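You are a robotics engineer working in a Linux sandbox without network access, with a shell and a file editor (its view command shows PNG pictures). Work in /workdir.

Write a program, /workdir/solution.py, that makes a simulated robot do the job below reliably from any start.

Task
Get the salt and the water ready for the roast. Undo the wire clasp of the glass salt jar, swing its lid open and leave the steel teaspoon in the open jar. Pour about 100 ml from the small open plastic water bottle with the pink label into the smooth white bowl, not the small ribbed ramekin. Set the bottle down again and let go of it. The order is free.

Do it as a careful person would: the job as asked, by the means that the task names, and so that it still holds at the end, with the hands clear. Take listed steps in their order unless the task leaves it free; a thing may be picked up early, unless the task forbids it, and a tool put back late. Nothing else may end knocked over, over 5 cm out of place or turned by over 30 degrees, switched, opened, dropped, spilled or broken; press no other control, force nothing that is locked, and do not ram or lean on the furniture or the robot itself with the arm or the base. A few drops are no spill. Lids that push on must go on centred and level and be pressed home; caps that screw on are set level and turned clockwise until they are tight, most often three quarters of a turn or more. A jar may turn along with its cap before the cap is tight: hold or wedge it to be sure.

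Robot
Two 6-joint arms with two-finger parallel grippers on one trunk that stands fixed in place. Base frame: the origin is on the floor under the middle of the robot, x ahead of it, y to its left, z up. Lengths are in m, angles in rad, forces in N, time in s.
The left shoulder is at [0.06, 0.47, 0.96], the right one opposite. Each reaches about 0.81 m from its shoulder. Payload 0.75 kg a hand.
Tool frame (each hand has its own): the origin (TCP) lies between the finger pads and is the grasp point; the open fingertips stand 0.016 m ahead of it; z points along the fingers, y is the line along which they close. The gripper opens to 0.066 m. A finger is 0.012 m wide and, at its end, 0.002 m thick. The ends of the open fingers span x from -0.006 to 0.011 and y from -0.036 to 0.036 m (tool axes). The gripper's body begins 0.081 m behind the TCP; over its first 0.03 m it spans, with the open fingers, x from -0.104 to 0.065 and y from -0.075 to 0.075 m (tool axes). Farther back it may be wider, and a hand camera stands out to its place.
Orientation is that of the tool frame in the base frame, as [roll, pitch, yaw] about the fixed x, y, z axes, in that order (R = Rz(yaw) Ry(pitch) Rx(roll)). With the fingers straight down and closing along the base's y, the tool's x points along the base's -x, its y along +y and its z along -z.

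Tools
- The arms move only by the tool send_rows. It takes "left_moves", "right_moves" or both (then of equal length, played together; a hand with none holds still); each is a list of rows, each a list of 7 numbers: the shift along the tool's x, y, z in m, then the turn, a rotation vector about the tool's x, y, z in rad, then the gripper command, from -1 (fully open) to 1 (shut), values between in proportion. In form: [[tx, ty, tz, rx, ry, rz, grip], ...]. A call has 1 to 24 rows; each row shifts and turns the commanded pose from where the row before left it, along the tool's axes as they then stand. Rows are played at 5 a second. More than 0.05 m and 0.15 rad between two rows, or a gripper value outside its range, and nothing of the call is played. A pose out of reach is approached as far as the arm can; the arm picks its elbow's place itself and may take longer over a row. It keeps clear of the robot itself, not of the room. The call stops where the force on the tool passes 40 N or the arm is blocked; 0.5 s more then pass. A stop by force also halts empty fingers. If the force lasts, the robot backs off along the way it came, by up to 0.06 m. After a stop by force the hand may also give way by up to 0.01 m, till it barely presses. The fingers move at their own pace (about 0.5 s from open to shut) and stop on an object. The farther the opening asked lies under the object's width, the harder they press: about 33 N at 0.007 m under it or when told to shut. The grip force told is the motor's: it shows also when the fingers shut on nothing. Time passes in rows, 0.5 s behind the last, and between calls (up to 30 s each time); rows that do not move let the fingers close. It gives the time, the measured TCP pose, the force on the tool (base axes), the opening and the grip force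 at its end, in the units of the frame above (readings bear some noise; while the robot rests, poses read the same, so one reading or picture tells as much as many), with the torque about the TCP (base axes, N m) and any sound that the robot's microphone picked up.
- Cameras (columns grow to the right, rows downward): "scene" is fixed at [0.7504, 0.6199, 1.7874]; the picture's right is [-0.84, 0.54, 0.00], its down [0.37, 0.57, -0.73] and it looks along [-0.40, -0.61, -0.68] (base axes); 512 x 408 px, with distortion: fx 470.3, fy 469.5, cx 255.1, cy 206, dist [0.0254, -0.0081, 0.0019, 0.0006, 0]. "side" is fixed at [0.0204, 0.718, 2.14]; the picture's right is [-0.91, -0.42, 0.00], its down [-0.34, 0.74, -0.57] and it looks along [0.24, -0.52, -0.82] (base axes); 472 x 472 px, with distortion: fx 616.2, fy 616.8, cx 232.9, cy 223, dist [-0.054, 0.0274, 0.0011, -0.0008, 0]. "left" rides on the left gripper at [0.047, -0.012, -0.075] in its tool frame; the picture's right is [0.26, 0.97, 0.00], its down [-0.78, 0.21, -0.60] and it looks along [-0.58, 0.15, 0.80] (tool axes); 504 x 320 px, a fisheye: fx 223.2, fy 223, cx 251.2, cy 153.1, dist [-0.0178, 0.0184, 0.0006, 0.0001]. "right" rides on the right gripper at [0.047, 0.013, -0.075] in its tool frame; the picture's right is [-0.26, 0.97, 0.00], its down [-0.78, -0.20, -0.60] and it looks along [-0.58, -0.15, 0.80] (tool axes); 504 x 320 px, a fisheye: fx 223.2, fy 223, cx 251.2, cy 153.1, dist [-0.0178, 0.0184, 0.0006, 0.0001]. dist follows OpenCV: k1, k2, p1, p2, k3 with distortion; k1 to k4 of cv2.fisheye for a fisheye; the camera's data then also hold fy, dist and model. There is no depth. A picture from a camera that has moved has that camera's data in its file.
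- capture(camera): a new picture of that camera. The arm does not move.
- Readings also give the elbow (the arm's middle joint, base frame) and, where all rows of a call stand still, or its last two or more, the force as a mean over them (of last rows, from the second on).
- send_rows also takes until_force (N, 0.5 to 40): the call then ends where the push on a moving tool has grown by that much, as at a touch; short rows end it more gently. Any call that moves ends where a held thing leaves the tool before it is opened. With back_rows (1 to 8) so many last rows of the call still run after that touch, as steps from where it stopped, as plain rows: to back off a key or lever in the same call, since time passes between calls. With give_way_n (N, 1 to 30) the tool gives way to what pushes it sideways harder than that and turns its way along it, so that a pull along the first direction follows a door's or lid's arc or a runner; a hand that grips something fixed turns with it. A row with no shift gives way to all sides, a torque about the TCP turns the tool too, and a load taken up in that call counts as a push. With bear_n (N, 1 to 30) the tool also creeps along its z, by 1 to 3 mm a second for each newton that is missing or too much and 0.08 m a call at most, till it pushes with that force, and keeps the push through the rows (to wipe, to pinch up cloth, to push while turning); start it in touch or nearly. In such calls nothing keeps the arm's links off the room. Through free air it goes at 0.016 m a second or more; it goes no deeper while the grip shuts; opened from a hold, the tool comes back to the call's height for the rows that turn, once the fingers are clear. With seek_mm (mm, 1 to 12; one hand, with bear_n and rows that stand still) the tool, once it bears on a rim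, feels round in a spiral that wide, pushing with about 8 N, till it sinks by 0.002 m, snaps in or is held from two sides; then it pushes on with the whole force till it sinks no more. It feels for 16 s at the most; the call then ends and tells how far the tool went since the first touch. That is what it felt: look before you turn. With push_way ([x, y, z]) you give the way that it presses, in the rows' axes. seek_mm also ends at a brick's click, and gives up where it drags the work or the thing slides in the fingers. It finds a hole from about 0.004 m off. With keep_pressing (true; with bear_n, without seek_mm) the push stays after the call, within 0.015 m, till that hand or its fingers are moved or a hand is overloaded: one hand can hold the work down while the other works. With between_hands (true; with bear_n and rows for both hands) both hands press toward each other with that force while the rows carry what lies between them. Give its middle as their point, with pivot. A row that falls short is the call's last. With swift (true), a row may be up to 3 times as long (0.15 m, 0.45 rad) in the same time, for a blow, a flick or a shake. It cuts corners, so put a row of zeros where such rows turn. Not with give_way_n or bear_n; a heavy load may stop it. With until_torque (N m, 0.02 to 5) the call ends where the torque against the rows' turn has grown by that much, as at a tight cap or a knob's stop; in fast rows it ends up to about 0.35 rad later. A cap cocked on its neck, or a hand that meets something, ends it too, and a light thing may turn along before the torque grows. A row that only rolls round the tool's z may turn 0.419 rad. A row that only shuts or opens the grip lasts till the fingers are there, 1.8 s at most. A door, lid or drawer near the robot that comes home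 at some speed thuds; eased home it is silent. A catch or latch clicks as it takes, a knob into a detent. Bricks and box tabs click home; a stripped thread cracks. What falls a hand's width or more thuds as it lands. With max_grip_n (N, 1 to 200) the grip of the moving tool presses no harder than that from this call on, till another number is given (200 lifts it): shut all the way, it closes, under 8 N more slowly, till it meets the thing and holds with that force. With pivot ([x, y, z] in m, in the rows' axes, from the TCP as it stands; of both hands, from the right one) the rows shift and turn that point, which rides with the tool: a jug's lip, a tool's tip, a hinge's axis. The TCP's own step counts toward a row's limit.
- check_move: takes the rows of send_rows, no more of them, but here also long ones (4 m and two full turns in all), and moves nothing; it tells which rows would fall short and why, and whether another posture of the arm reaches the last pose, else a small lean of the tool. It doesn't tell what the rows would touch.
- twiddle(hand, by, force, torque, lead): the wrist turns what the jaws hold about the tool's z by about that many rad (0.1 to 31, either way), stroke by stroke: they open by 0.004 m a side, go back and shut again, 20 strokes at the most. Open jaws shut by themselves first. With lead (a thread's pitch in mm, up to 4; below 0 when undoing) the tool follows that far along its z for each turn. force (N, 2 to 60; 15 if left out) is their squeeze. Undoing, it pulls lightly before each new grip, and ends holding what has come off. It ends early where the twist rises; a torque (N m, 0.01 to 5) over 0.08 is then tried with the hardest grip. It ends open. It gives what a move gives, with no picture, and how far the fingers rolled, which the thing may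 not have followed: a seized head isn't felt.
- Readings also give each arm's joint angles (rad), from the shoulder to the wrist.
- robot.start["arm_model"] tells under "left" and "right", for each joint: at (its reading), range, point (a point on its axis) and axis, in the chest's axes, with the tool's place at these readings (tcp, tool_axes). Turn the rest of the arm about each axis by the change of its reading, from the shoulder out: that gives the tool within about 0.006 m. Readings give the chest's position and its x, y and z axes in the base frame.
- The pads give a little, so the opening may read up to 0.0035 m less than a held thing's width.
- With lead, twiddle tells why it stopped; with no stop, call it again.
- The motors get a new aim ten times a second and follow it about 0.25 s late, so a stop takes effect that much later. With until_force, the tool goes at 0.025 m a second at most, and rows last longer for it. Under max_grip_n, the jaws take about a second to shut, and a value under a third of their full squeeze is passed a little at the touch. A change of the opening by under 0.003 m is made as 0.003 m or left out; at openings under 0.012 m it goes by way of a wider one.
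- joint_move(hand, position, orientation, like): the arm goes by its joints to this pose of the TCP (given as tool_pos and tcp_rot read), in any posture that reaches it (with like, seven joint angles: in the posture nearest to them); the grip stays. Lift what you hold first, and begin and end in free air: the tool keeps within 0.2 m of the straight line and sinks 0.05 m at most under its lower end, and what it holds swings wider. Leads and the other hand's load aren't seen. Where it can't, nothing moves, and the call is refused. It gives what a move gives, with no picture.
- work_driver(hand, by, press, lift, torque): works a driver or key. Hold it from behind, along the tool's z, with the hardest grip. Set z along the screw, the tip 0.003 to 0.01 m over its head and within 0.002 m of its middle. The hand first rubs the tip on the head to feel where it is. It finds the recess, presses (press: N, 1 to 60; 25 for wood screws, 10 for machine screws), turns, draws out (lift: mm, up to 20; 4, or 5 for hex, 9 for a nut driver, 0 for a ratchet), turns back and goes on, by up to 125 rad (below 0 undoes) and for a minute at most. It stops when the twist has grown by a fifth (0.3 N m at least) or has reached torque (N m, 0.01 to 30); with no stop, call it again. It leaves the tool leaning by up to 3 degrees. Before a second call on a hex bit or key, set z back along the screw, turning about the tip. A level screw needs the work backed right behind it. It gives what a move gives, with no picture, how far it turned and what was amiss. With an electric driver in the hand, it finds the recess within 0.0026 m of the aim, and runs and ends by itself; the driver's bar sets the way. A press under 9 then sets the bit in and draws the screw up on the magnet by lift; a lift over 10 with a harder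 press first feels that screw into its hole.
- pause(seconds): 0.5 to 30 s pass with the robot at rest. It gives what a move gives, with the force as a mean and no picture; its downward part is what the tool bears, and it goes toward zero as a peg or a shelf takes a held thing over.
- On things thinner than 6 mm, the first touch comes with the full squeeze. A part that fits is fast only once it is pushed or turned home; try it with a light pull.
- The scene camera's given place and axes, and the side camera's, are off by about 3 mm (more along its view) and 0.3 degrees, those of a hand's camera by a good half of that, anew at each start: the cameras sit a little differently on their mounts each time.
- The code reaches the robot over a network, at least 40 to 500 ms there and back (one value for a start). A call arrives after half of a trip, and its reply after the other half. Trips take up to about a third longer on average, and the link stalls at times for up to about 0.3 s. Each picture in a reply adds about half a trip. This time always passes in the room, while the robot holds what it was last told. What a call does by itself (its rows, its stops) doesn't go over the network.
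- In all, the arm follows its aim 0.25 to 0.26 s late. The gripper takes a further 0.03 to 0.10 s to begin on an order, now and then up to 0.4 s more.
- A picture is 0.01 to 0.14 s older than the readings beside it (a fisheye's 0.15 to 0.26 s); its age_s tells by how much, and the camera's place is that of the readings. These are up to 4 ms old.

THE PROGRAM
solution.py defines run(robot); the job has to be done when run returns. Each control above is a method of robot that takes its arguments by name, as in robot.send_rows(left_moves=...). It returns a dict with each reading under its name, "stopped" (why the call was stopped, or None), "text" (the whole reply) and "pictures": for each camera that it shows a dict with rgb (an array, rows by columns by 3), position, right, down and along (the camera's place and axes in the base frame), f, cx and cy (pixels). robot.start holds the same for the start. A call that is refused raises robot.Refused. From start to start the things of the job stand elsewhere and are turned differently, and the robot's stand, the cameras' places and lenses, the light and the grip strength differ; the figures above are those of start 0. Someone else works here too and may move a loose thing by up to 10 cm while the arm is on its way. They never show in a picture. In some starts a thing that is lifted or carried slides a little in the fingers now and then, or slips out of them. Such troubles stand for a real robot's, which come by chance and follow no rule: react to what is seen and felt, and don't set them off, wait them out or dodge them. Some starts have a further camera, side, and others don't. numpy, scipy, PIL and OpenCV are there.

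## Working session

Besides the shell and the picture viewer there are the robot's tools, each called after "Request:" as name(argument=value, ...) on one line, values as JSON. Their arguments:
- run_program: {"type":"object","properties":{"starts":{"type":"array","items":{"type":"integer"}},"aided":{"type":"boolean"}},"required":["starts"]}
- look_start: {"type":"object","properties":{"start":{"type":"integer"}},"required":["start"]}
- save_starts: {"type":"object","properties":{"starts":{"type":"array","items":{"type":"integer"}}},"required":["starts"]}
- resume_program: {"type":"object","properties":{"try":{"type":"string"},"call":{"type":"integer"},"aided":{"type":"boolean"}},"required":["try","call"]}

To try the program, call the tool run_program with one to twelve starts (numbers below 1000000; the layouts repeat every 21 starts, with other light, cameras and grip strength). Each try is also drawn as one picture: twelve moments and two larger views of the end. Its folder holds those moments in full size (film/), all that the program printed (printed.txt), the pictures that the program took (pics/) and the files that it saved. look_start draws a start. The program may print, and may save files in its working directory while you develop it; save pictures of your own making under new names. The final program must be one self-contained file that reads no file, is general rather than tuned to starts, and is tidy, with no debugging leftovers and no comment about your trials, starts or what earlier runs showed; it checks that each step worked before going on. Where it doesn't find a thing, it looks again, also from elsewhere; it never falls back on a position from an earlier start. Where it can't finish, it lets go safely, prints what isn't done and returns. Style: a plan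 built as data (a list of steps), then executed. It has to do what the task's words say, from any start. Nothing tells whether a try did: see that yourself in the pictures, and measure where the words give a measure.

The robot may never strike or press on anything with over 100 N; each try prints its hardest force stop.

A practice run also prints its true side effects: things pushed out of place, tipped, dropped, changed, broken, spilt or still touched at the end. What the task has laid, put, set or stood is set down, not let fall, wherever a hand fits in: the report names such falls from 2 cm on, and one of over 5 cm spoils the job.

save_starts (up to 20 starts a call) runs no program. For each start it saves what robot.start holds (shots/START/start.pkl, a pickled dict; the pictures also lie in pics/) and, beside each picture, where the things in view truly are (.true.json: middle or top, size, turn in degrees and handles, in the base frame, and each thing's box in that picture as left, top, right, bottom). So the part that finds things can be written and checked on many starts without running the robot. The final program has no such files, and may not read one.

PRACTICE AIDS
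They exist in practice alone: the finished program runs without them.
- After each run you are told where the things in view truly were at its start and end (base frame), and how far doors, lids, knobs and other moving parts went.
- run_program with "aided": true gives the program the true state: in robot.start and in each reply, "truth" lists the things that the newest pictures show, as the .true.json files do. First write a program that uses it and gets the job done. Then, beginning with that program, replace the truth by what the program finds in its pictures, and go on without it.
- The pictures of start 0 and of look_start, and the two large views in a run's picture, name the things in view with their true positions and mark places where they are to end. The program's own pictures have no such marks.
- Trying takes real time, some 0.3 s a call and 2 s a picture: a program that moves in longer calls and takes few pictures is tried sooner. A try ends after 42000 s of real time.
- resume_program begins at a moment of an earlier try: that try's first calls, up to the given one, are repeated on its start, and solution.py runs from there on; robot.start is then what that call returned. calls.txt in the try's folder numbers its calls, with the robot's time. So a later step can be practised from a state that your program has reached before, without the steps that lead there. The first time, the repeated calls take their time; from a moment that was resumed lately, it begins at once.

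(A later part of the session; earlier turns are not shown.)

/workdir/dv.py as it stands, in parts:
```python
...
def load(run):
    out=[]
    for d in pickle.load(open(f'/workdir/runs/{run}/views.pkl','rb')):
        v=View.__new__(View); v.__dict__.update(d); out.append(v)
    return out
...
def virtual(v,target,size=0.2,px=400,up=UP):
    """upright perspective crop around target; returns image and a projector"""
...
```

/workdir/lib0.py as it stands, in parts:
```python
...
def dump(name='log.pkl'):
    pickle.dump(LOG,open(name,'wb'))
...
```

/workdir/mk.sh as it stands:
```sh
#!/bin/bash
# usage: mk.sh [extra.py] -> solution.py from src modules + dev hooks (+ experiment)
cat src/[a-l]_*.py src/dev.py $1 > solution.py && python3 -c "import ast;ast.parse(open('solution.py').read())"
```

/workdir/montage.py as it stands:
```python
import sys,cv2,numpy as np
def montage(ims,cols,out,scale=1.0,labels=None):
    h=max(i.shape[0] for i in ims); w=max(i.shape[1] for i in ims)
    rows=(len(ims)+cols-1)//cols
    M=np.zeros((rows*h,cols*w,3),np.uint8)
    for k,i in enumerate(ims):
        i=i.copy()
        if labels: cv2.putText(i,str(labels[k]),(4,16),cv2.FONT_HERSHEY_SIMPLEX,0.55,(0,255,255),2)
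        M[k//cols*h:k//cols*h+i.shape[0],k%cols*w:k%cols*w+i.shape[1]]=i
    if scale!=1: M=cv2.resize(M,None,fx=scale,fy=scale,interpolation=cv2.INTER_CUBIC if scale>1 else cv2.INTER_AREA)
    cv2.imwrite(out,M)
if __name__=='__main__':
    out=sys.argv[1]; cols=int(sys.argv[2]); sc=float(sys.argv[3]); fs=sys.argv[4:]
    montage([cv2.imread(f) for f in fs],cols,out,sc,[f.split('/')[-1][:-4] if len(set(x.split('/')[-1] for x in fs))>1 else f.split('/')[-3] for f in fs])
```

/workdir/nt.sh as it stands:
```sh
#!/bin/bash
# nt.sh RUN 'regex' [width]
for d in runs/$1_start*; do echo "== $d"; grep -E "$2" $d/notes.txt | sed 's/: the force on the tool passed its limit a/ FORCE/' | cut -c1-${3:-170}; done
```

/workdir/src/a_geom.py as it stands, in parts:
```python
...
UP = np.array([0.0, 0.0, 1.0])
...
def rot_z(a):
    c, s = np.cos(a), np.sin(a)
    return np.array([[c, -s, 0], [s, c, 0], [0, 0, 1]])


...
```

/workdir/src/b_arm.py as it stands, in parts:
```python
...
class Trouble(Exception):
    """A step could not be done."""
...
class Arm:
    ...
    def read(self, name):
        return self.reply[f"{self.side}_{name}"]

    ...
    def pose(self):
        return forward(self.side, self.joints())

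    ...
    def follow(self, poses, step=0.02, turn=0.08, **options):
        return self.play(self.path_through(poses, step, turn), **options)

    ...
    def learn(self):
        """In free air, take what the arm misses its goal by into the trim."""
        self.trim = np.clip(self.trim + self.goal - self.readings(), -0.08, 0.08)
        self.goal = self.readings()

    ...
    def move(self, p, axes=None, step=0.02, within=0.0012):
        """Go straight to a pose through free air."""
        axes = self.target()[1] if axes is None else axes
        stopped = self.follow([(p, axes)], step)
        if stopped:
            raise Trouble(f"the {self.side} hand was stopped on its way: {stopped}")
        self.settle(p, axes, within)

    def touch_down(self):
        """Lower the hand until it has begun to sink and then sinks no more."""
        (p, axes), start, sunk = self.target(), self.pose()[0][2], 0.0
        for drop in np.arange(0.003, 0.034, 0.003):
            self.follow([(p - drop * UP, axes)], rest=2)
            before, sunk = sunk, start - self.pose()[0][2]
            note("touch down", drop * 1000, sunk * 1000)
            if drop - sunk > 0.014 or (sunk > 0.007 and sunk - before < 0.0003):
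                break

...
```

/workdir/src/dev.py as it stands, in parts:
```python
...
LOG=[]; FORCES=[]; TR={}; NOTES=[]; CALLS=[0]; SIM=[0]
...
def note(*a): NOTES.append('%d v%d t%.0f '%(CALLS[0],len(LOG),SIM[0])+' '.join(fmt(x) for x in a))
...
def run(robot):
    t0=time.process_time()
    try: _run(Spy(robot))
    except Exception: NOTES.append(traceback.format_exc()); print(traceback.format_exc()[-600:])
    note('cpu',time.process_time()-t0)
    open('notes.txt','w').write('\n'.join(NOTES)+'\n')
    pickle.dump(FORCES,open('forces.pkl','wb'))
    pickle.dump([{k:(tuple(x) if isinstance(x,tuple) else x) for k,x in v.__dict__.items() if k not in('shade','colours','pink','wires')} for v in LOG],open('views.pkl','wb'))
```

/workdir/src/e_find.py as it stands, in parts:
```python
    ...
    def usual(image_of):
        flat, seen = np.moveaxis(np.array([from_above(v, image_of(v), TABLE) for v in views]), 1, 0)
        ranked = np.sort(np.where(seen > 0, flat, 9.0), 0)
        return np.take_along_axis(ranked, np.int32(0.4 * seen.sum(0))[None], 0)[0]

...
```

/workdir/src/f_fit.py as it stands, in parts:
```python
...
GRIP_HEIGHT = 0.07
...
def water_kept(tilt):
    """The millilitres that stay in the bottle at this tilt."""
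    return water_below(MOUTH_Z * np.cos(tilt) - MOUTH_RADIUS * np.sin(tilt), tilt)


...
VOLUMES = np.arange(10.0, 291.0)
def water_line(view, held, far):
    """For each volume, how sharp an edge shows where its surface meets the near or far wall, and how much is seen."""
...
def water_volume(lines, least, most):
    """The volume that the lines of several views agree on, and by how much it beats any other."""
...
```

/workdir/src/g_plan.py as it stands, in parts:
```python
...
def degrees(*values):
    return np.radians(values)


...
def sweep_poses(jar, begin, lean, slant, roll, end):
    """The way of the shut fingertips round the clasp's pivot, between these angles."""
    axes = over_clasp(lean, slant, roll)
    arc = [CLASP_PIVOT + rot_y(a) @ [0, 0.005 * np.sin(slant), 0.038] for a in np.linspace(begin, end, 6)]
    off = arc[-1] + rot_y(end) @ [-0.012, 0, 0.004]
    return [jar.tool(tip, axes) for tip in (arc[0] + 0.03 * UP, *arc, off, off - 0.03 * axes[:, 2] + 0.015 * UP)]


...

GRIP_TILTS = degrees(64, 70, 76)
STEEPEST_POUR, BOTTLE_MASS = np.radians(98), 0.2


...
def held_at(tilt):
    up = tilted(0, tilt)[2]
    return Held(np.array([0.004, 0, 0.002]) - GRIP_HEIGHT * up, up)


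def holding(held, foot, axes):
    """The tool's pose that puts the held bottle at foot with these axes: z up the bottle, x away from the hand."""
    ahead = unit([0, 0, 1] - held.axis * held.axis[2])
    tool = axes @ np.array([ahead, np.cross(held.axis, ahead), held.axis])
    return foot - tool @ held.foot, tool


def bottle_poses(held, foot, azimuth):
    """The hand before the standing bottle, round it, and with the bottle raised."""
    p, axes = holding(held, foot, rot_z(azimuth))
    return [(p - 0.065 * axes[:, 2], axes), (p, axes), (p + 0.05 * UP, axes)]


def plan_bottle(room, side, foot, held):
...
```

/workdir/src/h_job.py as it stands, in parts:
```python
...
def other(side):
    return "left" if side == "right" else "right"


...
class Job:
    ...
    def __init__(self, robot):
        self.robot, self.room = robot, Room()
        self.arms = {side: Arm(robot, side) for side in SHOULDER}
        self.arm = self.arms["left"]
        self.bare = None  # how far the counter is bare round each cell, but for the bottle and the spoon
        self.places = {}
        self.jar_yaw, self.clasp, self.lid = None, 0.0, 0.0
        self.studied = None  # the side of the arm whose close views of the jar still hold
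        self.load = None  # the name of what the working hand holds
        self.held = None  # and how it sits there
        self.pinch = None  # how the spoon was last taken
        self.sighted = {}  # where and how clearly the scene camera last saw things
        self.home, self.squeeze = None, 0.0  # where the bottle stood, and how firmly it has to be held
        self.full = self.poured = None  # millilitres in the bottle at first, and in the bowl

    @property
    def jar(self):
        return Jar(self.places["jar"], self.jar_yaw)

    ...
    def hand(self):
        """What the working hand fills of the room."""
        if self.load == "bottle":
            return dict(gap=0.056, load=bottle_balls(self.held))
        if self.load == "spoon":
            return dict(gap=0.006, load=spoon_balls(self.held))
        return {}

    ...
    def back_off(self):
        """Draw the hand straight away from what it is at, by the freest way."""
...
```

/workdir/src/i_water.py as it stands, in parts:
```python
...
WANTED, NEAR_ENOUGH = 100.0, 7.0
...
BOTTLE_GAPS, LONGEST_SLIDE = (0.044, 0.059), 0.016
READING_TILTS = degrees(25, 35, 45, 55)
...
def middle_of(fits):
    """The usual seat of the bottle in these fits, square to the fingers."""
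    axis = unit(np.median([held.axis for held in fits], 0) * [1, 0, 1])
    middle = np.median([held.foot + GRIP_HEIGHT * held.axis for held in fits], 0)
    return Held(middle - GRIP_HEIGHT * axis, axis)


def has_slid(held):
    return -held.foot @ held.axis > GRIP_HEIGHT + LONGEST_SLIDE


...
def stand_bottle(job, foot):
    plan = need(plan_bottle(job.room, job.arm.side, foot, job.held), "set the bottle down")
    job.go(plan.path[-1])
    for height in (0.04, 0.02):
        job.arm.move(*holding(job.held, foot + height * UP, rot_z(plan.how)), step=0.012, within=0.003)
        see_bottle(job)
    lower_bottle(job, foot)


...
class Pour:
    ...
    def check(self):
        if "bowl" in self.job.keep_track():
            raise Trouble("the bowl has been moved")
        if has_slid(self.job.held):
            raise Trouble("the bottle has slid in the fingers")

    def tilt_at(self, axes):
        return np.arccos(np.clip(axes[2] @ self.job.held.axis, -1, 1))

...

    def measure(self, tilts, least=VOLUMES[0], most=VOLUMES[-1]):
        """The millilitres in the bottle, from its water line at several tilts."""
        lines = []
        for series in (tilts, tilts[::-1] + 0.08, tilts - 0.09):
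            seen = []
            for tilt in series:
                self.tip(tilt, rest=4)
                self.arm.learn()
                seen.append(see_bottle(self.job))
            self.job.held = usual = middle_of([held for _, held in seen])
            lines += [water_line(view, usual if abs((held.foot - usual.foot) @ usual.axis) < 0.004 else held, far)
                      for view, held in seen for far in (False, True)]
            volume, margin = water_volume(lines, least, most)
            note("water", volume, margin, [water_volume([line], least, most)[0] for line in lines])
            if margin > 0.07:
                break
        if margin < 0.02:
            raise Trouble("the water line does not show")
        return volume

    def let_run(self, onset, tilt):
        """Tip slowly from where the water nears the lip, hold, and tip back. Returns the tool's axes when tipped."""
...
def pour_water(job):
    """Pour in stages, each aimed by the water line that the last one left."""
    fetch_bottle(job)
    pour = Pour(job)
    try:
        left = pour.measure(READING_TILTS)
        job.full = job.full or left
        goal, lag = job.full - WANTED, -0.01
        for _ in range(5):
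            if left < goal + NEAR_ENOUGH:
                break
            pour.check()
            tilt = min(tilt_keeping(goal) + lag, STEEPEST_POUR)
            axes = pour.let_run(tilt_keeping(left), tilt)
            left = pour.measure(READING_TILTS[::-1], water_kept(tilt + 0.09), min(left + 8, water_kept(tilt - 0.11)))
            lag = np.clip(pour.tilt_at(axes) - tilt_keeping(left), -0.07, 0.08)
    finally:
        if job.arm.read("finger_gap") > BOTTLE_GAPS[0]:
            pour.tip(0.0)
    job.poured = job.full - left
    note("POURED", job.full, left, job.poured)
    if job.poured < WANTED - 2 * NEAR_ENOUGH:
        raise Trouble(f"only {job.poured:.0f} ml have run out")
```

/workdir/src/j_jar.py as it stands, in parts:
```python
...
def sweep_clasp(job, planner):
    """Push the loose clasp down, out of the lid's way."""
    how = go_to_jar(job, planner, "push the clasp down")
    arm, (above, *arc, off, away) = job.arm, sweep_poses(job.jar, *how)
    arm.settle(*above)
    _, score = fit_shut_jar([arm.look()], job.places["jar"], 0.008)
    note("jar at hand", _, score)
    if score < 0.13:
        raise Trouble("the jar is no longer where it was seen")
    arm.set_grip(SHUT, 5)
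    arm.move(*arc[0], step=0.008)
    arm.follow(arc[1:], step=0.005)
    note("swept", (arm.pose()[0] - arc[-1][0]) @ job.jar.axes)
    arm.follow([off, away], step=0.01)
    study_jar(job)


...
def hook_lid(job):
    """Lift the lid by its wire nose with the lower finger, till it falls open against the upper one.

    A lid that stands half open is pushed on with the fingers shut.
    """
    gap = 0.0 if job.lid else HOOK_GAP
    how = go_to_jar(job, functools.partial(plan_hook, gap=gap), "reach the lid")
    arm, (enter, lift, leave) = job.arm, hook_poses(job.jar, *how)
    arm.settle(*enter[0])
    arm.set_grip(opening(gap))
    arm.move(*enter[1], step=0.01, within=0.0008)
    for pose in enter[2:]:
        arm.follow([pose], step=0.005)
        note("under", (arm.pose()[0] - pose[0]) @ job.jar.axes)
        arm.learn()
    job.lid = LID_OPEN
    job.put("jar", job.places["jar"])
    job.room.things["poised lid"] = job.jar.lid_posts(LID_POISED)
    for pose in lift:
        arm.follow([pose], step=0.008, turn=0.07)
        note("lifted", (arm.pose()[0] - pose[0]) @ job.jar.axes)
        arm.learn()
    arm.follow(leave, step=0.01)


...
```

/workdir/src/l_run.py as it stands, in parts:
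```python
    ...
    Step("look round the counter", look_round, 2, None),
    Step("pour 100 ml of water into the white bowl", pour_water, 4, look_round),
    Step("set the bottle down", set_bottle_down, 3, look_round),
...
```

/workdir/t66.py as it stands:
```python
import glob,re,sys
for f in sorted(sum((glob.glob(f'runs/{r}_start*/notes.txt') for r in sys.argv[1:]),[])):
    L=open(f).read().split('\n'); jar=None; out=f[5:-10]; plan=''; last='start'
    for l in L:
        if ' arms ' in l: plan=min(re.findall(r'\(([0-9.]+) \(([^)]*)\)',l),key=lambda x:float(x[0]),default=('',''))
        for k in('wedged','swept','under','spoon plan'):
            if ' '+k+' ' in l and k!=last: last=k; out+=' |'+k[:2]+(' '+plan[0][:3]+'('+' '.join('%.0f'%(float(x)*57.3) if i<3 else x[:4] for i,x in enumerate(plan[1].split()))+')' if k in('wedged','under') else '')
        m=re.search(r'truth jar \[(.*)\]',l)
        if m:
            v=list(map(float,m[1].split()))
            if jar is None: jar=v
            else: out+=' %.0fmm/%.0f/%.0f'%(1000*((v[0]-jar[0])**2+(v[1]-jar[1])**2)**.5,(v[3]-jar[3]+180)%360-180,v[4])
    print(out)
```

```bash
cd /workdir && python3 - <<'E'
def sub(f,a,b):
    s=open(f).read(); assert s.count(a)==1,(f,a,s.count(a)); open(f,'w').write(s.replace(a,b))
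g='src/g_plan.py'; j='src/j_jar.py'; w='src/i_water.py'
sub('src/b_arm.py','''    def touch_down(self):''','''    def trace(self, poses, step, turn=0.07):
        """Keep close to a way on which only light things are to be met. Returns False where something holds the hand."""
        for p, axes in poses:
            self.follow([(p, axes)], step, turn)
            note("trace", (self.pose()[0] - p) * 1000)
            if np.linalg.norm(self.pose()[0] - p) > 0.012:
                return False
            self.learn()
        return True

    def touch_down(self):''')
sub(j,'''    for pose in enter[2:]:
        arm.follow([pose], step=0.005)
        note("under", (arm.pose()[0] - pose[0]) @ job.jar.axes)
        arm.learn()
''','''    note("under")
    if not arm.trace(enter[2:], 0.005):
        raise Trouble("the finger does not get under the lid")
''')
sub(j,'''    for pose in lift:
        arm.follow([pose], step=0.008, turn=0.07)
        note("lifted", (arm.pose()[0] - pose[0]) @ job.jar.axes)
        arm.learn()
''','''    if not arm.trace(lift, 0.008):
        raise Trouble("the lid holds the hand back")
''')
sub(j,'''    arm.follow(arc[1:], step=0.005)
    note("swept", (arm.pose()[0] - arc[-1][0]) @ job.jar.axes)
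    arm.follow([off, away], step=0.01)
''','''    if arm.trace(arc[1:], 0.005):
        arm.follow([off, away], step=0.01)
    else:
        job.back_off()
    note("swept", 0)
''')
sub(g,'[0, 0.005 * np.sin(slant), 0.038]','[0, 0.005 * np.sin(slant), 0.038 - 0.006 * np.sin(slant) ** 2]')
sub(g,'''    """The hand before the standing bottle, round it, and with the bottle raised."""
    p, axes = holding(held, foot, rot_z(azimuth))''','''    """The hand before the standing bottle, round it, and with the bottle raised.

    Where the hand would have to lie too flat, the bottle is left to right itself on the counter.
    """
    p, axes = holding(held._replace(axis=held_at(min(grip_tilt(held), FLATTEST_GRIP)).axis), foot, rot_z(azimuth))''')
sub(g,'''def holding(held, foot, axes):''','''def grip_tilt(held):
    return np.arccos(-held.axis[2])


def holding(held, foot, axes):''')
sub(g,'''GRIP_TILTS = degrees(64, 70, 76)
''','''GRIP_TILTS = degrees(64, 70, 76)
STEEPEST_GRIP, FLATTEST_GRIP = degrees(58, 83)
''')
sub(w,'''    return -held.foot @ held.axis > GRIP_HEIGHT + LONGEST_SLIDE
''','''    return -held.foot @ held.axis > GRIP_HEIGHT + LONGEST_SLIDE or not STEEPEST_GRIP < grip_tilt(held) < FLATTEST_GRIP + 0.04


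def same_seat(one, other):
    return abs((one.foot - other.foot) @ other.axis) < 0.004 and abs(grip_tilt(one) - grip_tilt(other)) < 0.08
''')
sub(w,'''        job.arm.move(*holding(job.held, foot + height * UP, rot_z(plan.how)), step=0.012, within=0.003)''','''        job.arm.move(*bottle_poses(job.held, foot + height * UP, plan.how)[1], step=0.012, within=0.003)''')
sub(w,'''    def measure(self, tilts, least=VOLUMES[0], most=VOLUMES[-1]):''','''    def measure(self, tilts, least, most):''')
sub(w,'''            self.job.held = usual = middle_of([held for _, held in seen])
            lines += [water_line(view, usual if abs((held.foot - usual.foot) @ usual.axis) < 0.004 else held, far)
                      for view, held in seen for far in (False, True)]
''','''            usual = middle_of([held for _, held in seen])
            seen = [(view, usual if same_seat(held, usual) else held) for view, held in seen]
            self.job.held = middle_of([seen[-1][1]])
            if has_slid(self.job.held):
                raise Trouble("the bottle has slid in the fingers")
            lines += [water_line(view, held, far) for view, held in seen for far in (False, True)]
''')
sub(w,'''        if has_slid(self.job.held):
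            raise Trouble("the bottle has slid in the fingers")

    def tilt_at''','''
    def tilt_at''')
sub(w,'left = pour.measure(READING_TILTS)\n','left = pour.measure(READING_TILTS, *job.left)\n')
sub(w,'''            axes = pour.let_run(''','''            job.left = min(left - 8, water_kept(tilt + 0.2)), left + 8
            axes = pour.let_run(''')
sub(w,'''    job.poured = job.full - left
    note("POURED", job.full, left, job.poured)
    if job.poured < WANTED - 2 * NEAR_ENOUGH:
        raise Trouble(f"only {job.poured:.0f} ml have run out")''','''    note("POURED", job.full, left, job.full - left)
    if left > goal + 2 * NEAR_ENOUGH:
        raise Trouble(f"only {job.full - left:.0f} ml have run out")
    print(f"Poured {job.full - left:.0f} ml.")''')
sub('src/h_job.py','''        self.full = self.poured = None  # millilitres in the bottle at first, and in the bowl
''','''        self.full, self.left = None, VOLUMES[[0, -1]]  # millilitres in the bottle at first, and the least and most now
''')
sub('src/l_run.py','pour_water, 4,','pour_water, 6,')
E
./mk.sh; grep -n 'def water_kept' -A4 src/f_fit.py | head -3; python3 -c "
from dv import *
print([round(float(water_kept(np.radians(t)))) for t in (80,85,90,95,98,104,110)])"
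```

```text
267:def water_kept(tilt):
268-    """The millilitres that stay in the bottle at this tilt."""
269-    return water_below(MOUTH_Z * np.cos(tilt) - MOUTH_RADIUS * np.sin(tilt), tilt)
[192, 132, 73, 25, 10, 1, 0]
```

```bash
cd /workdir && python3 - <<'E'
def sub(f,a,b):
    s=open(f).read(); assert s.count(a)==1,(f,a,s.count(a)); open(f,'w').write(s.replace(a,b))
w='src/i_water.py'
sub(w,'def measure(self, tilts, least, most):','def measure(self, tilts):')
sub(w,'water_volume(lines, least, most)','water_volume(lines, *self.job.left)')
sub(w,'water_volume([line], least, most)','water_volume([line], *self.job.left)')
sub(w,'pour.measure(READING_TILTS, *job.left)','pour.measure(READING_TILTS)')
sub(w,'water_kept(tilt + 0.2)','water_kept(tilt + 0.09)')
sub(w,'pour.measure(READING_TILTS[::-1], water_kept(tilt + 0.09), min(left + 8, water_kept(tilt - 0.11)))','pour.measure(READING_TILTS[::-1])')
s=open('src/dev.py').read()
s=s.replace("""    pickle.dump([{k:(tuple(x) if isinstance(x,tuple) else x) for k,x in v.__dict__.items() if k not in('shade','colours','pink','wires')} for v in LOG],open('views.pkl','wb'))""",
"""    def small(k,x):
        if k=='rgb': return cv2.imencode('.png',np.ascontiguousarray(x).astype(np.uint8))[1].tobytes()
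        if k=='free': return cv2.imencode('.png',(x*255).astype(np.uint8))[1].tobytes()
        return tuple(x) if isinstance(x,tuple) else x
    D=[{k:small(k,x) for k,x in v.__dict__.items() if k not in('shade','colours','pink','wires')} for v in LOG]
    for i in range(0,len(D),80): pickle.dump(D[i:i+80],open('views%d.pkl'%(i//80),'wb'))""")
open('src/dev.py','w').write(s)
s=open('dv.py').read()
s=s.replace("""    for d in pickle.load(open(f'/workdir/runs/{run}/views.pkl','rb')):
""","""    for d in sum((pickle.load(open(f,'rb')) for f in sorted(glob.glob(f'/workdir/runs/{run}/views*.pkl'))),[]):
        if isinstance(d['rgb'],bytes):
            d['rgb']=cv2.imdecode(np.frombuffer(d['rgb'],np.uint8),1); d['free']=cv2.imdecode(np.frombuffer(d['free'],np.uint8),0).astype(np.float32)/255
""")
open('dv.py','w').write(s)
E
./mk.sh; sed -n '/^class View/,/def project/p' src/a_geom.py
```

```text
class View:
    """One picture with its lens and the place that it was taken from."""

    def __init__(self, picture, name, joints=None):
        self.name, self.joints, self.rgb = name, joints, np.asarray(picture["rgb"])
        u, _, vt = np.linalg.svd(np.column_stack([picture[k] for k in ("right", "down", "along")]))
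        self.told = np.array(picture["position"], float), u @ vt
        self.p, self.axes = self.told
        self.fisheye = picture.get("model") == "fisheye"
        self.focus = np.array([picture["f"], picture.get("fy", picture["f"])], float)
        self.centre = np.array([picture["cx"], picture["cy"]], float)
        self.dist = np.array(picture.get("dist", np.zeros(5)), float)
        self.free = np.ones(self.rgb.shape[:2], np.uint8)

    def shade(self):
        """Brightness on a log scale, on which contrasts do not depend on the exposure."""
        return np.log(self.rgb.mean(2, dtype=np.float32) + 15)

    def colours(self):
        return [np.log(self.rgb[..., i].astype(np.float32) + 15) for i in range(3)]

    def pink(self):
        r, g, b = np.moveaxis(blur(self.rgb.astype(np.float32), 0.6), -1, 0)
        return np.clip(np.minimum(r - g, 2.5 * (b - g)) / (r + 25) / 0.3, 0, 1)

    def wires(self):
        """Thin bright lines, from 0 to 1."""
        line = cv2.morphologyEx(blur(self.shade, 0.6), cv2.MORPH_TOPHAT, disc(7))
        return line / (line + 0.25)

    def _stretch(self, angle):
        return np.polyval([*self.dist[3::-1], 1.0], angle * angle)

    def project(self, points):
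```

Request:
run_program(starts=[57,59,145,166,65,76], aided=true)

```text
start 57: the program ran to its end; ended at 576 s after 472 calls; force stops 0; side effects: none; picture: runs/034_start57/film.png
truly, at the start (base frame, m): wire clasp middle [0.41, 0.116, 1.029], turned to 0.0 degrees (shut 0.0, open 150.0); salt jar lid middle [0.353, 0.118, 1.03], turned to -0.0 degrees (shut 0.0, open 125.0); teaspoon middle [0.488, 0.26, 0.897], turned 65.0 degrees; salt jar middle [0.353, 0.118, 0.954], turned 88.0 degrees; water bottle middle [0.382, 0.274, 0.971], turned 71.0 degrees; white bowl middle [0.69, 0.175, 0.925], turned -156.0 degrees; tomato wedge middle [0.294, -0.387, 0.95], turned -65.0 degrees; tomato wedge middle [0.334, -0.382, 0.949], turned -5.0 degrees; potato chunk middle [0.341, -0.42, 0.937], turned -99.0 degrees; tomato wedge middle [0.314, -0.417, 0.926], turned -69.0 degrees; rosemary sprig middle [0.384, -0.379, 0.953], turned -64.0 degrees; rosemary sprig middle [0.318, -0.323, 0.968], turned 165.0 degrees; rosemary sprig middle [0.345, -0.348, 0.95], turned 126.0 degrees; red onion slice middle [0.335, -0.383, 0.927], turned 84.0 degrees; potato chunk middle [0.289, -0.361, 0.929], turned -5.0 degrees; potato chunk middle [0.377, -0.415, 0.925], turned -124.0 degrees
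truly, at the end (base frame, m): wire clasp middle [0.423, 0.123, 0.982], turned to 139.5 degrees (shut 0.0, open 150.0); salt jar lid middle [0.259, 0.119, 1.063], turned to 125.0 degrees (shut 0.0, open 125.0); teaspoon middle [0.344, 0.111, 0.979], turned 36.0 degrees; salt jar middle [0.35, 0.121, 0.954], turned 91.0 degrees; water bottle middle [0.38, 0.27, 0.971], turned 110.0 degrees; white bowl middle [0.69, 0.175, 0.925], turned -156.0 degrees; tomato wedge middle [0.294, -0.387, 0.95], turned -65.0 degrees; tomato wedge middle [0.334, -0.382, 0.949], turned -5.0 degrees; tomato wedge middle [0.314, -0.417, 0.926], turned -69.0 degrees; rosemary sprig middle [0.318, -0.323, 0.968], turned 165.0 degrees; potato chunk middle [0.341, -0.42, 0.937], turned -99.0 degrees; potato chunk middle [0.289, -0.361, 0.929], turned -5.0 degrees; red pepper strip middle [0.29, -0.33, 0.944], turned -9.0 degrees; white onion slice middle [0.283, -0.303, 0.959], turned -90.0 degrees; potato chunk middle [0.263, -0.311, 0.953], turned 150.0 degrees; rosemary sprig middle [0.345, -0.348, 0.95], turned 126.0 degrees
truly, parts that move: wire clasp turns from 0 (shut) to 150 (open) degrees: 0 at the start, 0 to 139.5 on the way, 139.5 at the end; salt jar lid turns from 0 (shut) to 125 (open) degrees: -0 at the start, -0 to 125 on the way, 125 at the end; cutlery drawer slides from 0 (shut) to 400 (open) mm: 0 at the start, 0 to 0 on the way, 0 at the end
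Poured 101 ml.

start 59: the program ran to its end; ended at 714 s after 592 calls; force stops 0; side effects: none; picture: runs/034_start59/film.png
truly, at the start (base frame, m): wire clasp middle [0.484, 0.074, 1.029], turned to 0.0 degrees (shut 0.0, open 150.0); salt jar lid middle [0.427, 0.07, 1.03], turned to -0.0 degrees (shut 0.0, open 125.0); teaspoon middle [0.343, 0.206, 0.897], turned 148.0 degrees; salt jar middle [0.427, 0.07, 0.954], turned 94.0 degrees; water bottle middle [0.486, 0.315, 0.971], turned 180.0 degrees; white bowl middle [0.6, 0.15, 0.925], turned 106.0 degrees; tomato wedge middle [0.294, -0.387, 0.95], turned -65.0 degrees; tomato wedge middle [0.334, -0.382, 0.949], turned -5.0 degrees; potato chunk middle [0.341, -0.42, 0.937], turned -99.0 degrees; tomato wedge middle [0.314, -0.417, 0.926], turned -69.0 degrees; rosemary sprig middle [0.384, -0.379, 0.953], turned -64.0 degrees; rosemary sprig middle [0.318, -0.323, 0.968], turned 165.0 degrees; rosemary sprig middle [0.345, -0.348, 0.95], turned 126.0 degrees; red onion slice middle [0.335, -0.383, 0.927], turned 84.0 degrees; potato chunk middle [0.289, -0.361, 0.929], turned -5.0 degrees; potato chunk middle [0.377, -0.415, 0.925], turned -124.0 degrees
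truly, at the end (base frame, m): wire clasp middle [0.494, 0.082, 0.981], turned to 145.6 degrees (shut 0.0, open 150.0); salt jar lid middle [0.334, 0.06, 1.063], turned to 125.0 degrees (shut 0.0, open 125.0); teaspoon middle [0.414, 0.055, 0.981], turned 32.0 degrees; salt jar middle [0.425, 0.072, 0.954], turned 98.0 degrees; water bottle middle [0.487, 0.313, 0.971], turned -177.0 degrees; white bowl middle [0.6, 0.15, 0.925], turned 106.0 degrees; tomato wedge middle [0.294, -0.387, 0.95], turned -65.0 degrees; tomato wedge middle [0.334, -0.382, 0.949], turned -5.0 degrees; tomato wedge middle [0.314, -0.417, 0.926], turned -69.0 degrees; potato chunk middle [0.341, -0.42, 0.937], turned -99.0 degrees; rosemary sprig middle [0.318, -0.323, 0.968], turned 165.0 degrees; potato chunk middle [0.289, -0.361, 0.929], turned -5.0 degrees; red pepper strip middle [0.29, -0.33, 0.944], turned -9.0 degrees; white onion slice middle [0.283, -0.303, 0.959], turned -90.0 degrees; potato chunk middle [0.263, -0.311, 0.953], turned 150.0 degrees; rosemary sprig middle [0.345, -0.348, 0.95], turned 126.0 degrees
truly, parts that move: wire clasp turns from 0 (shut) to 150 (open) degrees: 0 at the start, 0 to 145.6 on the way, 145.6 at the end; salt jar lid turns from 0 (shut) to 125 (open) degrees: -0 at the start, -0 to 125 on the way, 125 at the end; cutlery drawer slides from 0 (shut) to 400 (open) mm: 0 at the start, 0 to 0 on the way, 0 at the end
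Poured 100 ml.

start 145: the program ran to its end; ended at 705 s after 612 calls; force stops 0; side effects: none; picture: runs/034_start145/film.png
truly, at the start (base frame, m): wire clasp middle [0.663, -0.097, 1.029], turned to 0.0 degrees (shut 0.0, open 150.0); salt jar lid middle [0.606, -0.093, 1.03], turned to -0.0 degrees (shut 0.0, open 125.0); teaspoon middle [0.406, -0.009, 0.897], turned 94.0 degrees; salt jar middle [0.606, -0.093, 0.954], turned 86.0 degrees; water bottle middle [0.507, 0.272, 0.971], turned -89.0 degrees; white bowl middle [0.629, 0.056, 0.925], turned 175.0 degrees; white onion slice middle [0.333, -0.453, 0.959], turned -90.0 degrees; rosemary sprig middle [0.368, -0.473, 0.968], turned 165.0 degrees; potato chunk middle [0.313, -0.461, 0.953], turned 150.0 degrees; red pepper strip middle [0.34, -0.48, 0.944], turned -9.0 degrees; tomato wedge middle [0.344, -0.537, 0.95], turned -65.0 degrees; rosemary sprig middle [0.369, -0.368, 0.973], turned -146.0 degrees; green pepper strip middle [0.287, -0.386, 0.951], turned -23.0 degrees; potato chunk middle [0.327, -0.428, 0.939], turned -179.0 degrees; rosemary sprig middle [0.395, -0.498, 0.95], turned 126.0 degrees; tomato wedge middle [0.384, -0.532, 0.949], turned -5.0 degrees
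truly, at the end (base frame, m): wire clasp middle [0.675, -0.136, 0.997], turned to 101.4 degrees (shut 0.0, open 150.0); salt jar lid middle [0.599, -0.107, 1.03], turned to -0.0 degrees (shut 0.0, open 125.0); teaspoon middle [0.406, -0.009, 0.897], turned 94.0 degrees; salt jar middle [0.599, -0.107, 0.954], turned 69.0 degrees; water bottle middle [0.509, 0.27, 0.971], turned -69.0 degrees; white bowl middle [0.629, 0.056, 0.925], turned 175.0 degrees; white onion slice middle [0.333, -0.453, 0.959], turned -90.0 degrees; potato chunk middle [0.271, -0.349, 0.97], turned -120.0 degrees; potato chunk middle [0.313, -0.461, 0.953], turned 150.0 degrees; green pepper strip middle [0.287, -0.386, 0.951], turned -23.0 degrees; rosemary sprig middle [0.368, -0.473, 0.968], turned 165.0 degrees; red pepper strip middle [0.34, -0.48, 0.944], turned -9.0 degrees; tomato wedge middle [0.344, -0.537, 0.95], turned -65.0 degrees; potato chunk middle [0.327, -0.428, 0.939], turned -179.0 degrees; pan handle middle [0.29, -0.477, 0.922], turned to -0.0 degrees (shut 0.0, open 95.0); potato chunk middle [0.291, -0.401, 0.93], turned 170.0 degrees
truly, parts that move: wire clasp turns from 0 (shut) to 150 (open) degrees: 0 at the start, 0 to 101.4 on the way, 101.4 at the end; salt jar lid turns from 0 (shut) to 125 (open) degrees: -0 at the start, -0 to 26.4 on the way, -0 at the end; pan handle turns from 0 (shut) to 95 (open) degrees: -0 at the start, -0 to -0 on the way, -0 at the end; cutlery drawer slides from 0 (shut) to 400 (open) mm: 0 at the start, 0 to 0 on the way, 0 at the end
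Poured 102 ml.
Not done: swing the lid open (the lid holds the hand back).
Not done: leave the teaspoon in the jar (an earlier step is not done).

start 166: the program ran to its end; ended at 1485 s after 1298 calls; force stops 1, the hardest at 40 N; side effects: none; picture: runs/034_start166/film.png
truly, at the start (base frame, m): wire clasp middle [0.663, -0.097, 1.029], turned to 0.0 degrees (shut 0.0, open 150.0); salt jar lid middle [0.606, -0.093, 1.03], turned to -0.0 degrees (shut 0.0, open 125.0); teaspoon middle [0.406, -0.009, 0.897], turned 94.0 degrees; salt jar middle [0.606, -0.093, 0.954], turned 86.0 degrees; water bottle middle [0.507, 0.272, 0.971], turned -89.0 degrees; white bowl middle [0.629, 0.056, 0.925], turned 175.0 degrees; white onion slice middle [0.333, -0.453, 0.959], turned -90.0 degrees; rosemary sprig middle [0.368, -0.473, 0.968], turned 165.0 degrees; potato chunk middle [0.313, -0.461, 0.953], turned 150.0 degrees; red pepper strip middle [0.34, -0.48, 0.944], turned -9.0 degrees; tomato wedge middle [0.344, -0.537, 0.95], turned -65.0 degrees; rosemary sprig middle [0.369, -0.368, 0.973], turned -146.0 degrees; green pepper strip middle [0.287, -0.386, 0.951], turned -23.0 degrees; potato chunk middle [0.327, -0.428, 0.939], turned -179.0 degrees; rosemary sprig middle [0.395, -0.498, 0.95], turned 126.0 degrees; tomato wedge middle [0.384, -0.532, 0.949], turned -5.0 degrees
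truly, at the end (base frame, m): wire clasp middle [0.641, -0.146, 0.991], turned to 116.0 degrees (shut 0.0, open 150.0); salt jar lid middle [0.492, -0.064, 1.063], turned to 125.0 degrees (shut 0.0, open 125.0); teaspoon middle [0.566, -0.094, 0.977], turned -68.0 degrees; salt jar middle [0.571, -0.108, 0.954], turned 61.0 degrees; water bottle middle [0.509, 0.274, 0.971], turned -88.0 degrees; white bowl middle [0.629, 0.056, 0.925], turned 175.0 degrees; white onion slice middle [0.333, -0.453, 0.959], turned -90.0 degrees; potato chunk middle [0.313, -0.461, 0.953], turned 150.0 degrees; potato chunk middle [0.271, -0.349, 0.97], turned -120.0 degrees; green pepper strip middle [0.287, -0.386, 0.951], turned -23.0 degrees; rosemary sprig middle [0.368, -0.473, 0.968], turned 165.0 degrees; red pepper strip middle [0.34, -0.48, 0.944], turned -9.0 degrees; tomato wedge middle [0.344, -0.537, 0.95], turned -65.0 degrees; potato chunk middle [0.327, -0.428, 0.939], turned -179.0 degrees; pan handle middle [0.29, -0.477, 0.922], turned to -0.0 degrees (shut 0.0, open 95.0); rosemary sprig middle [0.369, -0.368, 0.973], turned -146.0 degrees
truly, parts that move: wire clasp turns from 0 (shut) to 150 (open) degrees: 0 at the start, 0 to 116 on the way, 116 at the end; salt jar lid turns from 0 (shut) to 125 (open) degrees: -0 at the start, -0 to 125 on the way, 125 at the end; pan handle turns from 0 (shut) to 95 (open) degrees: -0 at the start, -0 to -0 on the way, -0 at the end; cutlery drawer slides from 0 (shut) to 400 (open) mm: 0 at the start, 0 to 0 on the way, 0 at the end
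Poured 95 ml.
Not done: leave the teaspoon in the jar (the spoon is not to be seen).

start 65: the program ran to its end; ended at 1088 s after 875 calls; force stops 0; side effects: none; picture: runs/034_start65/film.png
truly, at the start (base frame, m): wire clasp middle [0.458, -0.066, 1.029], turned to 0.0 degrees (shut 0.0, open 150.0); salt jar lid middle [0.457, -0.123, 1.03], turned to -0.0 degrees (shut 0.0, open 125.0); teaspoon middle [0.374, -0.083, 0.897], turned 93.0 degrees; salt jar middle [0.457, -0.123, 0.954], turned 178.0 degrees; water bottle middle [0.463, 0.162, 0.971], turned 120.0 degrees; white bowl middle [0.681, -0.125, 0.925], turned 160.0 degrees; potato chunk middle [0.271, -0.449, 0.97], turned -120.0 degrees; rosemary sprig middle [0.369, -0.468, 0.973], turned -146.0 degrees; potato chunk middle [0.331, -0.418, 0.963], turned -29.0 degrees; red onion slice middle [0.327, -0.459, 0.952], turned 2.0 degrees; green pepper strip middle [0.287, -0.486, 0.951], turned -23.0 degrees; rosemary sprig middle [0.372, -0.428, 0.966], turned -92.0 degrees; green pepper strip middle [0.344, -0.481, 0.95], turned 172.0 degrees; white onion slice middle [0.333, -0.553, 0.959], turned -90.0 degrees; potato chunk middle [0.291, -0.434, 0.936], turned 79.0 degrees; tomato wedge middle [0.336, -0.455, 0.933], turned 176.0 degrees
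truly, at the end (base frame, m): wire clasp middle [0.458, -0.053, 0.981], turned to 145.4 degrees (shut 0.0, open 150.0); salt jar lid middle [0.455, -0.215, 1.063], turned to 125.0 degrees (shut 0.0, open 125.0); teaspoon middle [0.438, -0.109, 0.976], turned -50.0 degrees; salt jar middle [0.456, -0.123, 0.954], turned 179.0 degrees; water bottle middle [0.463, 0.096, 0.971], turned 147.0 degrees; white bowl middle [0.681, -0.125, 0.925], turned 160.0 degrees; potato chunk middle [0.271, -0.449, 0.97], turned -120.0 degrees; green pepper strip middle [0.287, -0.486, 0.951], turned -23.0 degrees; potato chunk middle [0.331, -0.418, 0.963], turned -29.0 degrees; red onion slice middle [0.327, -0.459, 0.952], turned 2.0 degrees; rosemary sprig middle [0.369, -0.468, 0.973], turned -146.0 degrees; potato chunk middle [0.291, -0.434, 0.936], turned 79.0 degrees; white onion slice middle [0.333, -0.553, 0.959], turned -90.0 degrees; tomato wedge middle [0.298, -0.472, 0.928], turned 149.0 degrees; green pepper strip middle [0.344, -0.481, 0.95], turned 172.0 degrees; potato chunk middle [0.313, -0.561, 0.953], turned 150.0 degrees
truly, parts that move: wire clasp turns from 0 (shut) to 150 (open) degrees: 0 at the start, 0 to 145.4 on the way, 145.4 at the end; salt jar lid turns from 0 (shut) to 125 (open) degrees: -0 at the start, -0 to 125 on the way, 125 at the end; cutlery drawer slides from 0 (shut) to 400 (open) mm: 0 at the start, 0 to 0 on the way, 0 at the end
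Poured 96 ml.
Not done: leave the teaspoon in the jar (there is no free way to take the spoon to the jar).

start 76: the program ran to its end; ended at 1280 s after 831 calls; force stops 0; side effects: none; picture: runs/034_start76/film.png
truly, at the start (base frame, m): wire clasp middle [0.335, -0.138, 1.029], turned to 0.0 degrees (shut 0.0, open 150.0); salt jar lid middle [0.387, -0.161, 1.03], turned to -0.0 degrees (shut 0.0, open 125.0); teaspoon middle [0.489, 0.071, 0.897], turned -46.0 degrees; salt jar middle [0.387, -0.161, 0.954], turned -114.0 degrees; water bottle middle [0.594, 0.116, 0.971], turned -166.0 degrees; white bowl middle [0.687, -0.138, 0.925], turned -80.0 degrees; potato chunk middle [0.33, -0.418, 0.963], turned -29.0 degrees; rosemary sprig middle [0.371, -0.397, 0.959], turned 14.0 degrees; potato chunk middle [0.271, -0.449, 0.97], turned -120.0 degrees; rosemary sprig middle [0.372, -0.428, 0.966], turned -92.0 degrees; green pepper strip middle [0.414, -0.368, 0.939], turned 179.0 degrees; potato chunk middle [0.366, -0.397, 0.931], turned -54.0 degrees; potato chunk middle [0.404, -0.387, 0.939], turned 109.0 degrees; potato chunk middle [0.291, -0.434, 0.936], turned 79.0 degrees; water bottle cap middle [0.45, 0.27, 0.898], turned 180.0 degrees; potato chunk middle [0.326, -0.418, 0.93], turned 132.0 degrees
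truly, at the end (base frame, m): wire clasp middle [0.323, -0.132, 0.982], turned to 142.2 degrees (shut 0.0, open 150.0); salt jar lid middle [0.471, -0.199, 1.063], turned to 125.0 degrees (shut 0.0, open 125.0); teaspoon middle [0.373, -0.147, 0.971], turned -36.0 degrees; salt jar middle [0.388, -0.161, 0.954], turned -114.0 degrees; water bottle middle [0.396, -0.002, 0.971], turned 174.0 degrees; white bowl middle [0.687, -0.138, 0.925], turned -80.0 degrees; potato chunk middle [0.271, -0.449, 0.97], turned -120.0 degrees; green pepper strip middle [0.287, -0.486, 0.951], turned -23.0 degrees; potato chunk middle [0.33, -0.418, 0.963], turned -29.0 degrees; red onion slice middle [0.327, -0.459, 0.952], turned 2.0 degrees; rosemary sprig middle [0.369, -0.468, 0.973], turned -146.0 degrees; potato chunk middle [0.291, -0.434, 0.936], turned 79.0 degrees; white onion slice middle [0.333, -0.553, 0.959], turned -90.0 degrees; green pepper strip middle [0.344, -0.481, 0.95], turned 172.0 degrees; potato chunk middle [0.313, -0.561, 0.953], turned 150.0 degrees; tomato wedge middle [0.298, -0.472, 0.928], turned 149.0 degrees
truly, parts that move: wire clasp turns from 0 (shut) to 150 (open) degrees: 0 at the start, 0 to 142.2 on the way, 142.2 at the end; salt jar lid turns from 0 (shut) to 125 (open) degrees: -0 at the start, -0 to 125 on the way, 125 at the end; cutlery drawer slides from 0 (shut) to 400 (open) mm: 0 at the start, 0 to 0 on the way, 0 at the end
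Poured 104 ml.
Not done: leave the teaspoon in the jar (the spoon is not in the fingers).
```

```bash
cd /workdir; ./nt.sh 034 'TROUBLE|STOP|heard|MOVED|leaning| stand ' 120 | head -70;  python3 t66.py 034 | cut -c1-330; ls -la runs/034_start76/*.pkl | cut -c20-80
```

```text
== runs/034_start145
269 v70 t323 TROUBLE the clasp is still shut
450 v99 t530 TROUBLE the lid holds the hand back
452 v99 t533     heard: thud
501 v107 t586 TROUBLE the lid holds the hand back
506 v108 t592     heard: thud
553 v115 t641 TROUBLE the lid holds the hand back
555 v115 t644     heard: thud
606 v123 t698 TROUBLE the lid holds the hand back
608 v123 t700     heard: thud
== runs/034_start166
232 v62 t290 TROUBLE the fingertips do not get in behind the clasp
311 v72 t386    STOP stopped in row 3 (right hand): the force on the tool passed its limit  ([0.45 0.756 0.639 0.347 0.8
342 v80 t418 TROUBLE the clasp is still shut
398 v91 t477 MOVED jar [0.61 -0.09] [0.588 -0.098] 0.037 0.378 0.566
499 v109 t590 TROUBLE the lid holds the hand back
501 v109 t592     heard: thud
519 v114 t607 TROUBLE the lid is not to be seen
705 v138 t836 stand 1.102 (5.445 0.279 1.047 0.026)
742 v143 t877 leaning 0.137
756 v147 t889 leaning 0.126
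756 v147 t889 TROUBLE the spoon does not show in the jar
907 v198 t1039 TROUBLE the spoon is not to be seen
1021 v238 t1170 TROUBLE the spoon is not to be seen
1178 v289 t1339 TROUBLE the spoon is not to be seen
1292 v329 t1470 TROUBLE the spoon is not to be seen
== runs/034_start57
373 v89 t462 TROUBLE the spoon is no longer where it was seen
440 v101 t543 stand 0.199 (0.419 0.401 -0.349 0.016)
466 v106 t571 leaning 0.219
== runs/034_start59
127 v38 t142 TROUBLE the bottle has slid in the fingers
559 v123 t678 stand 0.166 (0.838 0.401 -0.349 0.016)
589 v128 t710 leaning 0.208
== runs/034_start65
206 v54 t249 TROUBLE the bottle has slid in the fingers
668 v143 t828 stand 1.456 (5.027 0.279 2.443 0.036)
700 v148 t865 leaning 0.141
718 v152 t881 leaning 0.096
718 v152 t881 TROUBLE the spoon does not show in the jar
867 v203 t1033 TROUBLE the spoon is not to be seen
869 v203 t1042 TROUBLE there is no free way to take the spoon to the jar
871 v203 t1058 TROUBLE there is no free way to take the spoon to the jar
872 v203 t1072 TROUBLE there is no free way to take the spoon to the jar
== runs/034_start76
479 v106 t717 stand 1.536 (5.864 0.279 -2.793 0.036)
511 v111 t760 leaning 0.154
529 v115 t782 leaning 0.131
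529 v115 t782 TROUBLE the spoon does not show in the jar
675 v160 t993 TROUBLE the spoon is no longer where it was seen
715 v171 t1069 TROUBLE the spoon is no longer where it was seen
758 v182 t1149 TROUBLE the spoon is no longer where it was seen
825 v199 t1270 TROUBLE the spoon is not in the fingers
034_start145 |we 11.(30 50 -90) 3mm/2/1 8mm/-6/0 8mm/-7/0 9mm/-7/0 9mm/-8/0 11mm/-11/0 |sw 8mm/-9/2 15mm/-16/0
034_start166 |we 11.(30 50 -90) 2mm/-3/0 5mm/-2/1 5mm/-2/0 16mm/-15/1 21mm/-16/0 22mm/-17/0 24mm/-18/0 25mm/-27/12 37mm/-25/0 |sw |sp
034_start57 |we 1.1(0 -10 90) 3mm/0/0 4mm/2/0 |sw |sp 6mm/3/2 4mm/3/0
034_start59 |we 2.9(0 -30 -90) 2mm/1/0 |sw |sp
034_start65 |we 2.8(0 -25 -90) |sw |sp
034_start76 |we 0.5(0 0 90) |sw |sp
agent   110095 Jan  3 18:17 runs/034_start76/forces.pkl
agent 19399503 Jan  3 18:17 runs/034_start76/views0.pkl
agent 19988106 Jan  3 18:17 runs/034_start76/views1.pkl
agent  9877647 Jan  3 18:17 runs/034_start76/views2.pkl
```

```bash
cd /workdir && sed -n '/^# The spoon/,/^# The bottle/p' src/f_fit.py; cat > t72.py <<'E'
from dv import *
rows=[]
for run in sys.argv[1:]:
    V=load(run); vs=[v for v in V if 'spoon_in_jar' in v.tag and v.name in('left','right')][:6]
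    place=np.array(re.findall(r'locate jar \[(.*?)\].*\n.*leaning',open(f'runs/{run}/notes.txt').read())[0].split(),float)
    print(run,len(vs),vs[0].truth['spoon'],vs[0].truth['jar'])
    ims=[virtual(v,place+[0,0,-.03],.13,250)[0] for v in vs]
    rows.append(np.hstack(ims+[ims[0]*0]*(6-len(ims))))
cv2.imwrite('m.png',np.vstack(rows))
E
python3 t72.py 034_start166 034_start65 034_start76 034_start57
```

```text
# The spoon: its pose is the spot on the counter under its middle, and the way that its bowl points.
# At these distances from its middle it has these half widths and heights.
SPOON = np.array([[-0.07, 0.004, 0.003], [-0.05, 0.0042, 0.004], [-0.02, 0.003, 0.01], [0.01, 0.0026, 0.012],
                  [0.025, 0.0032, 0.011], [0.031, 0.0105, 0.011], [0.04, 0.0145, 0.009], [0.05, 0.0145, 0.009],
                  [0.06, 0.012, 0.009], [0.068, 0.004, 0.008], [0.07, 0.0, 0.008]])


def spoon_score(views, poses, apart):
    along = np.r_[np.linspace(-0.068, 0.024, 14), np.linspace(0.029, 0.066, 10)]
    width, height = (np.interp(along, SPOON[:, 0], SPOON[:, i]) for i in (1, 2))
    edge = np.column_stack([along, width, height])
    outward = unit(np.column_stack([-np.gradient(width, along), np.ones_like(along), np.zeros_like(along)]))
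    edge = np.vstack([edge, edge * [1, -1, 1], *[SPOON[[0, -1]] * [1, 0, 1]] * 2])
    outward = np.vstack([outward, outward * [1, -1, 1], *[[[-1, 0, 0], [1, 0, 0]]] * 2])
    turns = np.swapaxes(rot(np.outer(poses[:, 3], UP)), 1, 2)
    inside, outside, beyond = (poses[:, None, :3] + (edge + k * apart * outward) @ turns for k in (-1, 1, 3))
    return np.mean([(change(v, inside, outside) - change(v, outside, beyond) / 2).mean(1) for v in views], 0)


def fit_spoon(views, start, reach=0.024):
    rough, _ = climb(lambda g: spoon_score(views, g, 0.0025), start, [reach, reach, 0, 0.15], (13, 13, 1, 7), 1)
    rough, _ = climb(lambda g: spoon_score(views, g, 0.0015), rough, [0.005, 0.005, 0.006, 0.05], 5, 2)
    return climb(lambda g: spoon_score(views, g, 0.0008), rough, [0.002, 0.002, 0.002, 0.02], 5, 3)


def leaning_spoon(views, place):
    """How clearly a spoon's handle shows that leans from the salt over the rim of the jar at this place."""
    def score(g):
        rim = place + MOUTH + 0.037 * heading(g[:, 0])
        way = place + np.insert(g[:, 1:], 2, -0.12, 1) - rim
        line, edges = np.linspace(rim - 0.15 * way, rim + 0.45 * way, 16, axis=-2), []
        for view, side in itertools.product(views, (1, -1)):
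            aside = side * unit(np.cross(way[:, None], view.p - line))
            on, beside, beyond = (line + k * aside for k in (0.0018, 0.0055, 0.0092))
            edges.append(change(view, on, beside) - change(view, beside, beyond))
        return np.mean(edges, (0, 2))

    rough, _ = climb(score, [0, 0, 0], [np.pi, 0.03, 0.03], (73, 7, 7), 1)
    return climb(score, rough, [0.09, 0.01, 0.01], 5, 3)[1]


# The bottle: its place is the middle of its foot.
034_start166 6 [  0.566  -0.091   0.982 -65.     70.   ] [ 0.572 -0.108  0.954 61.     0.   ]
034_start65 6 [  0.437  -0.109   0.981 -46.    116.   ] [  0.457  -0.123   0.954 178.      0.   ]
034_start76 6 [  0.37   -0.148   0.977 -32.    121.   ] [   0.387   -0.161    0.954 -114.       0.   ]
034_start57 4 [ 0.342  0.11   0.981 35.    60.   ] [ 0.35   0.121  0.954 91.     0.   ]
```

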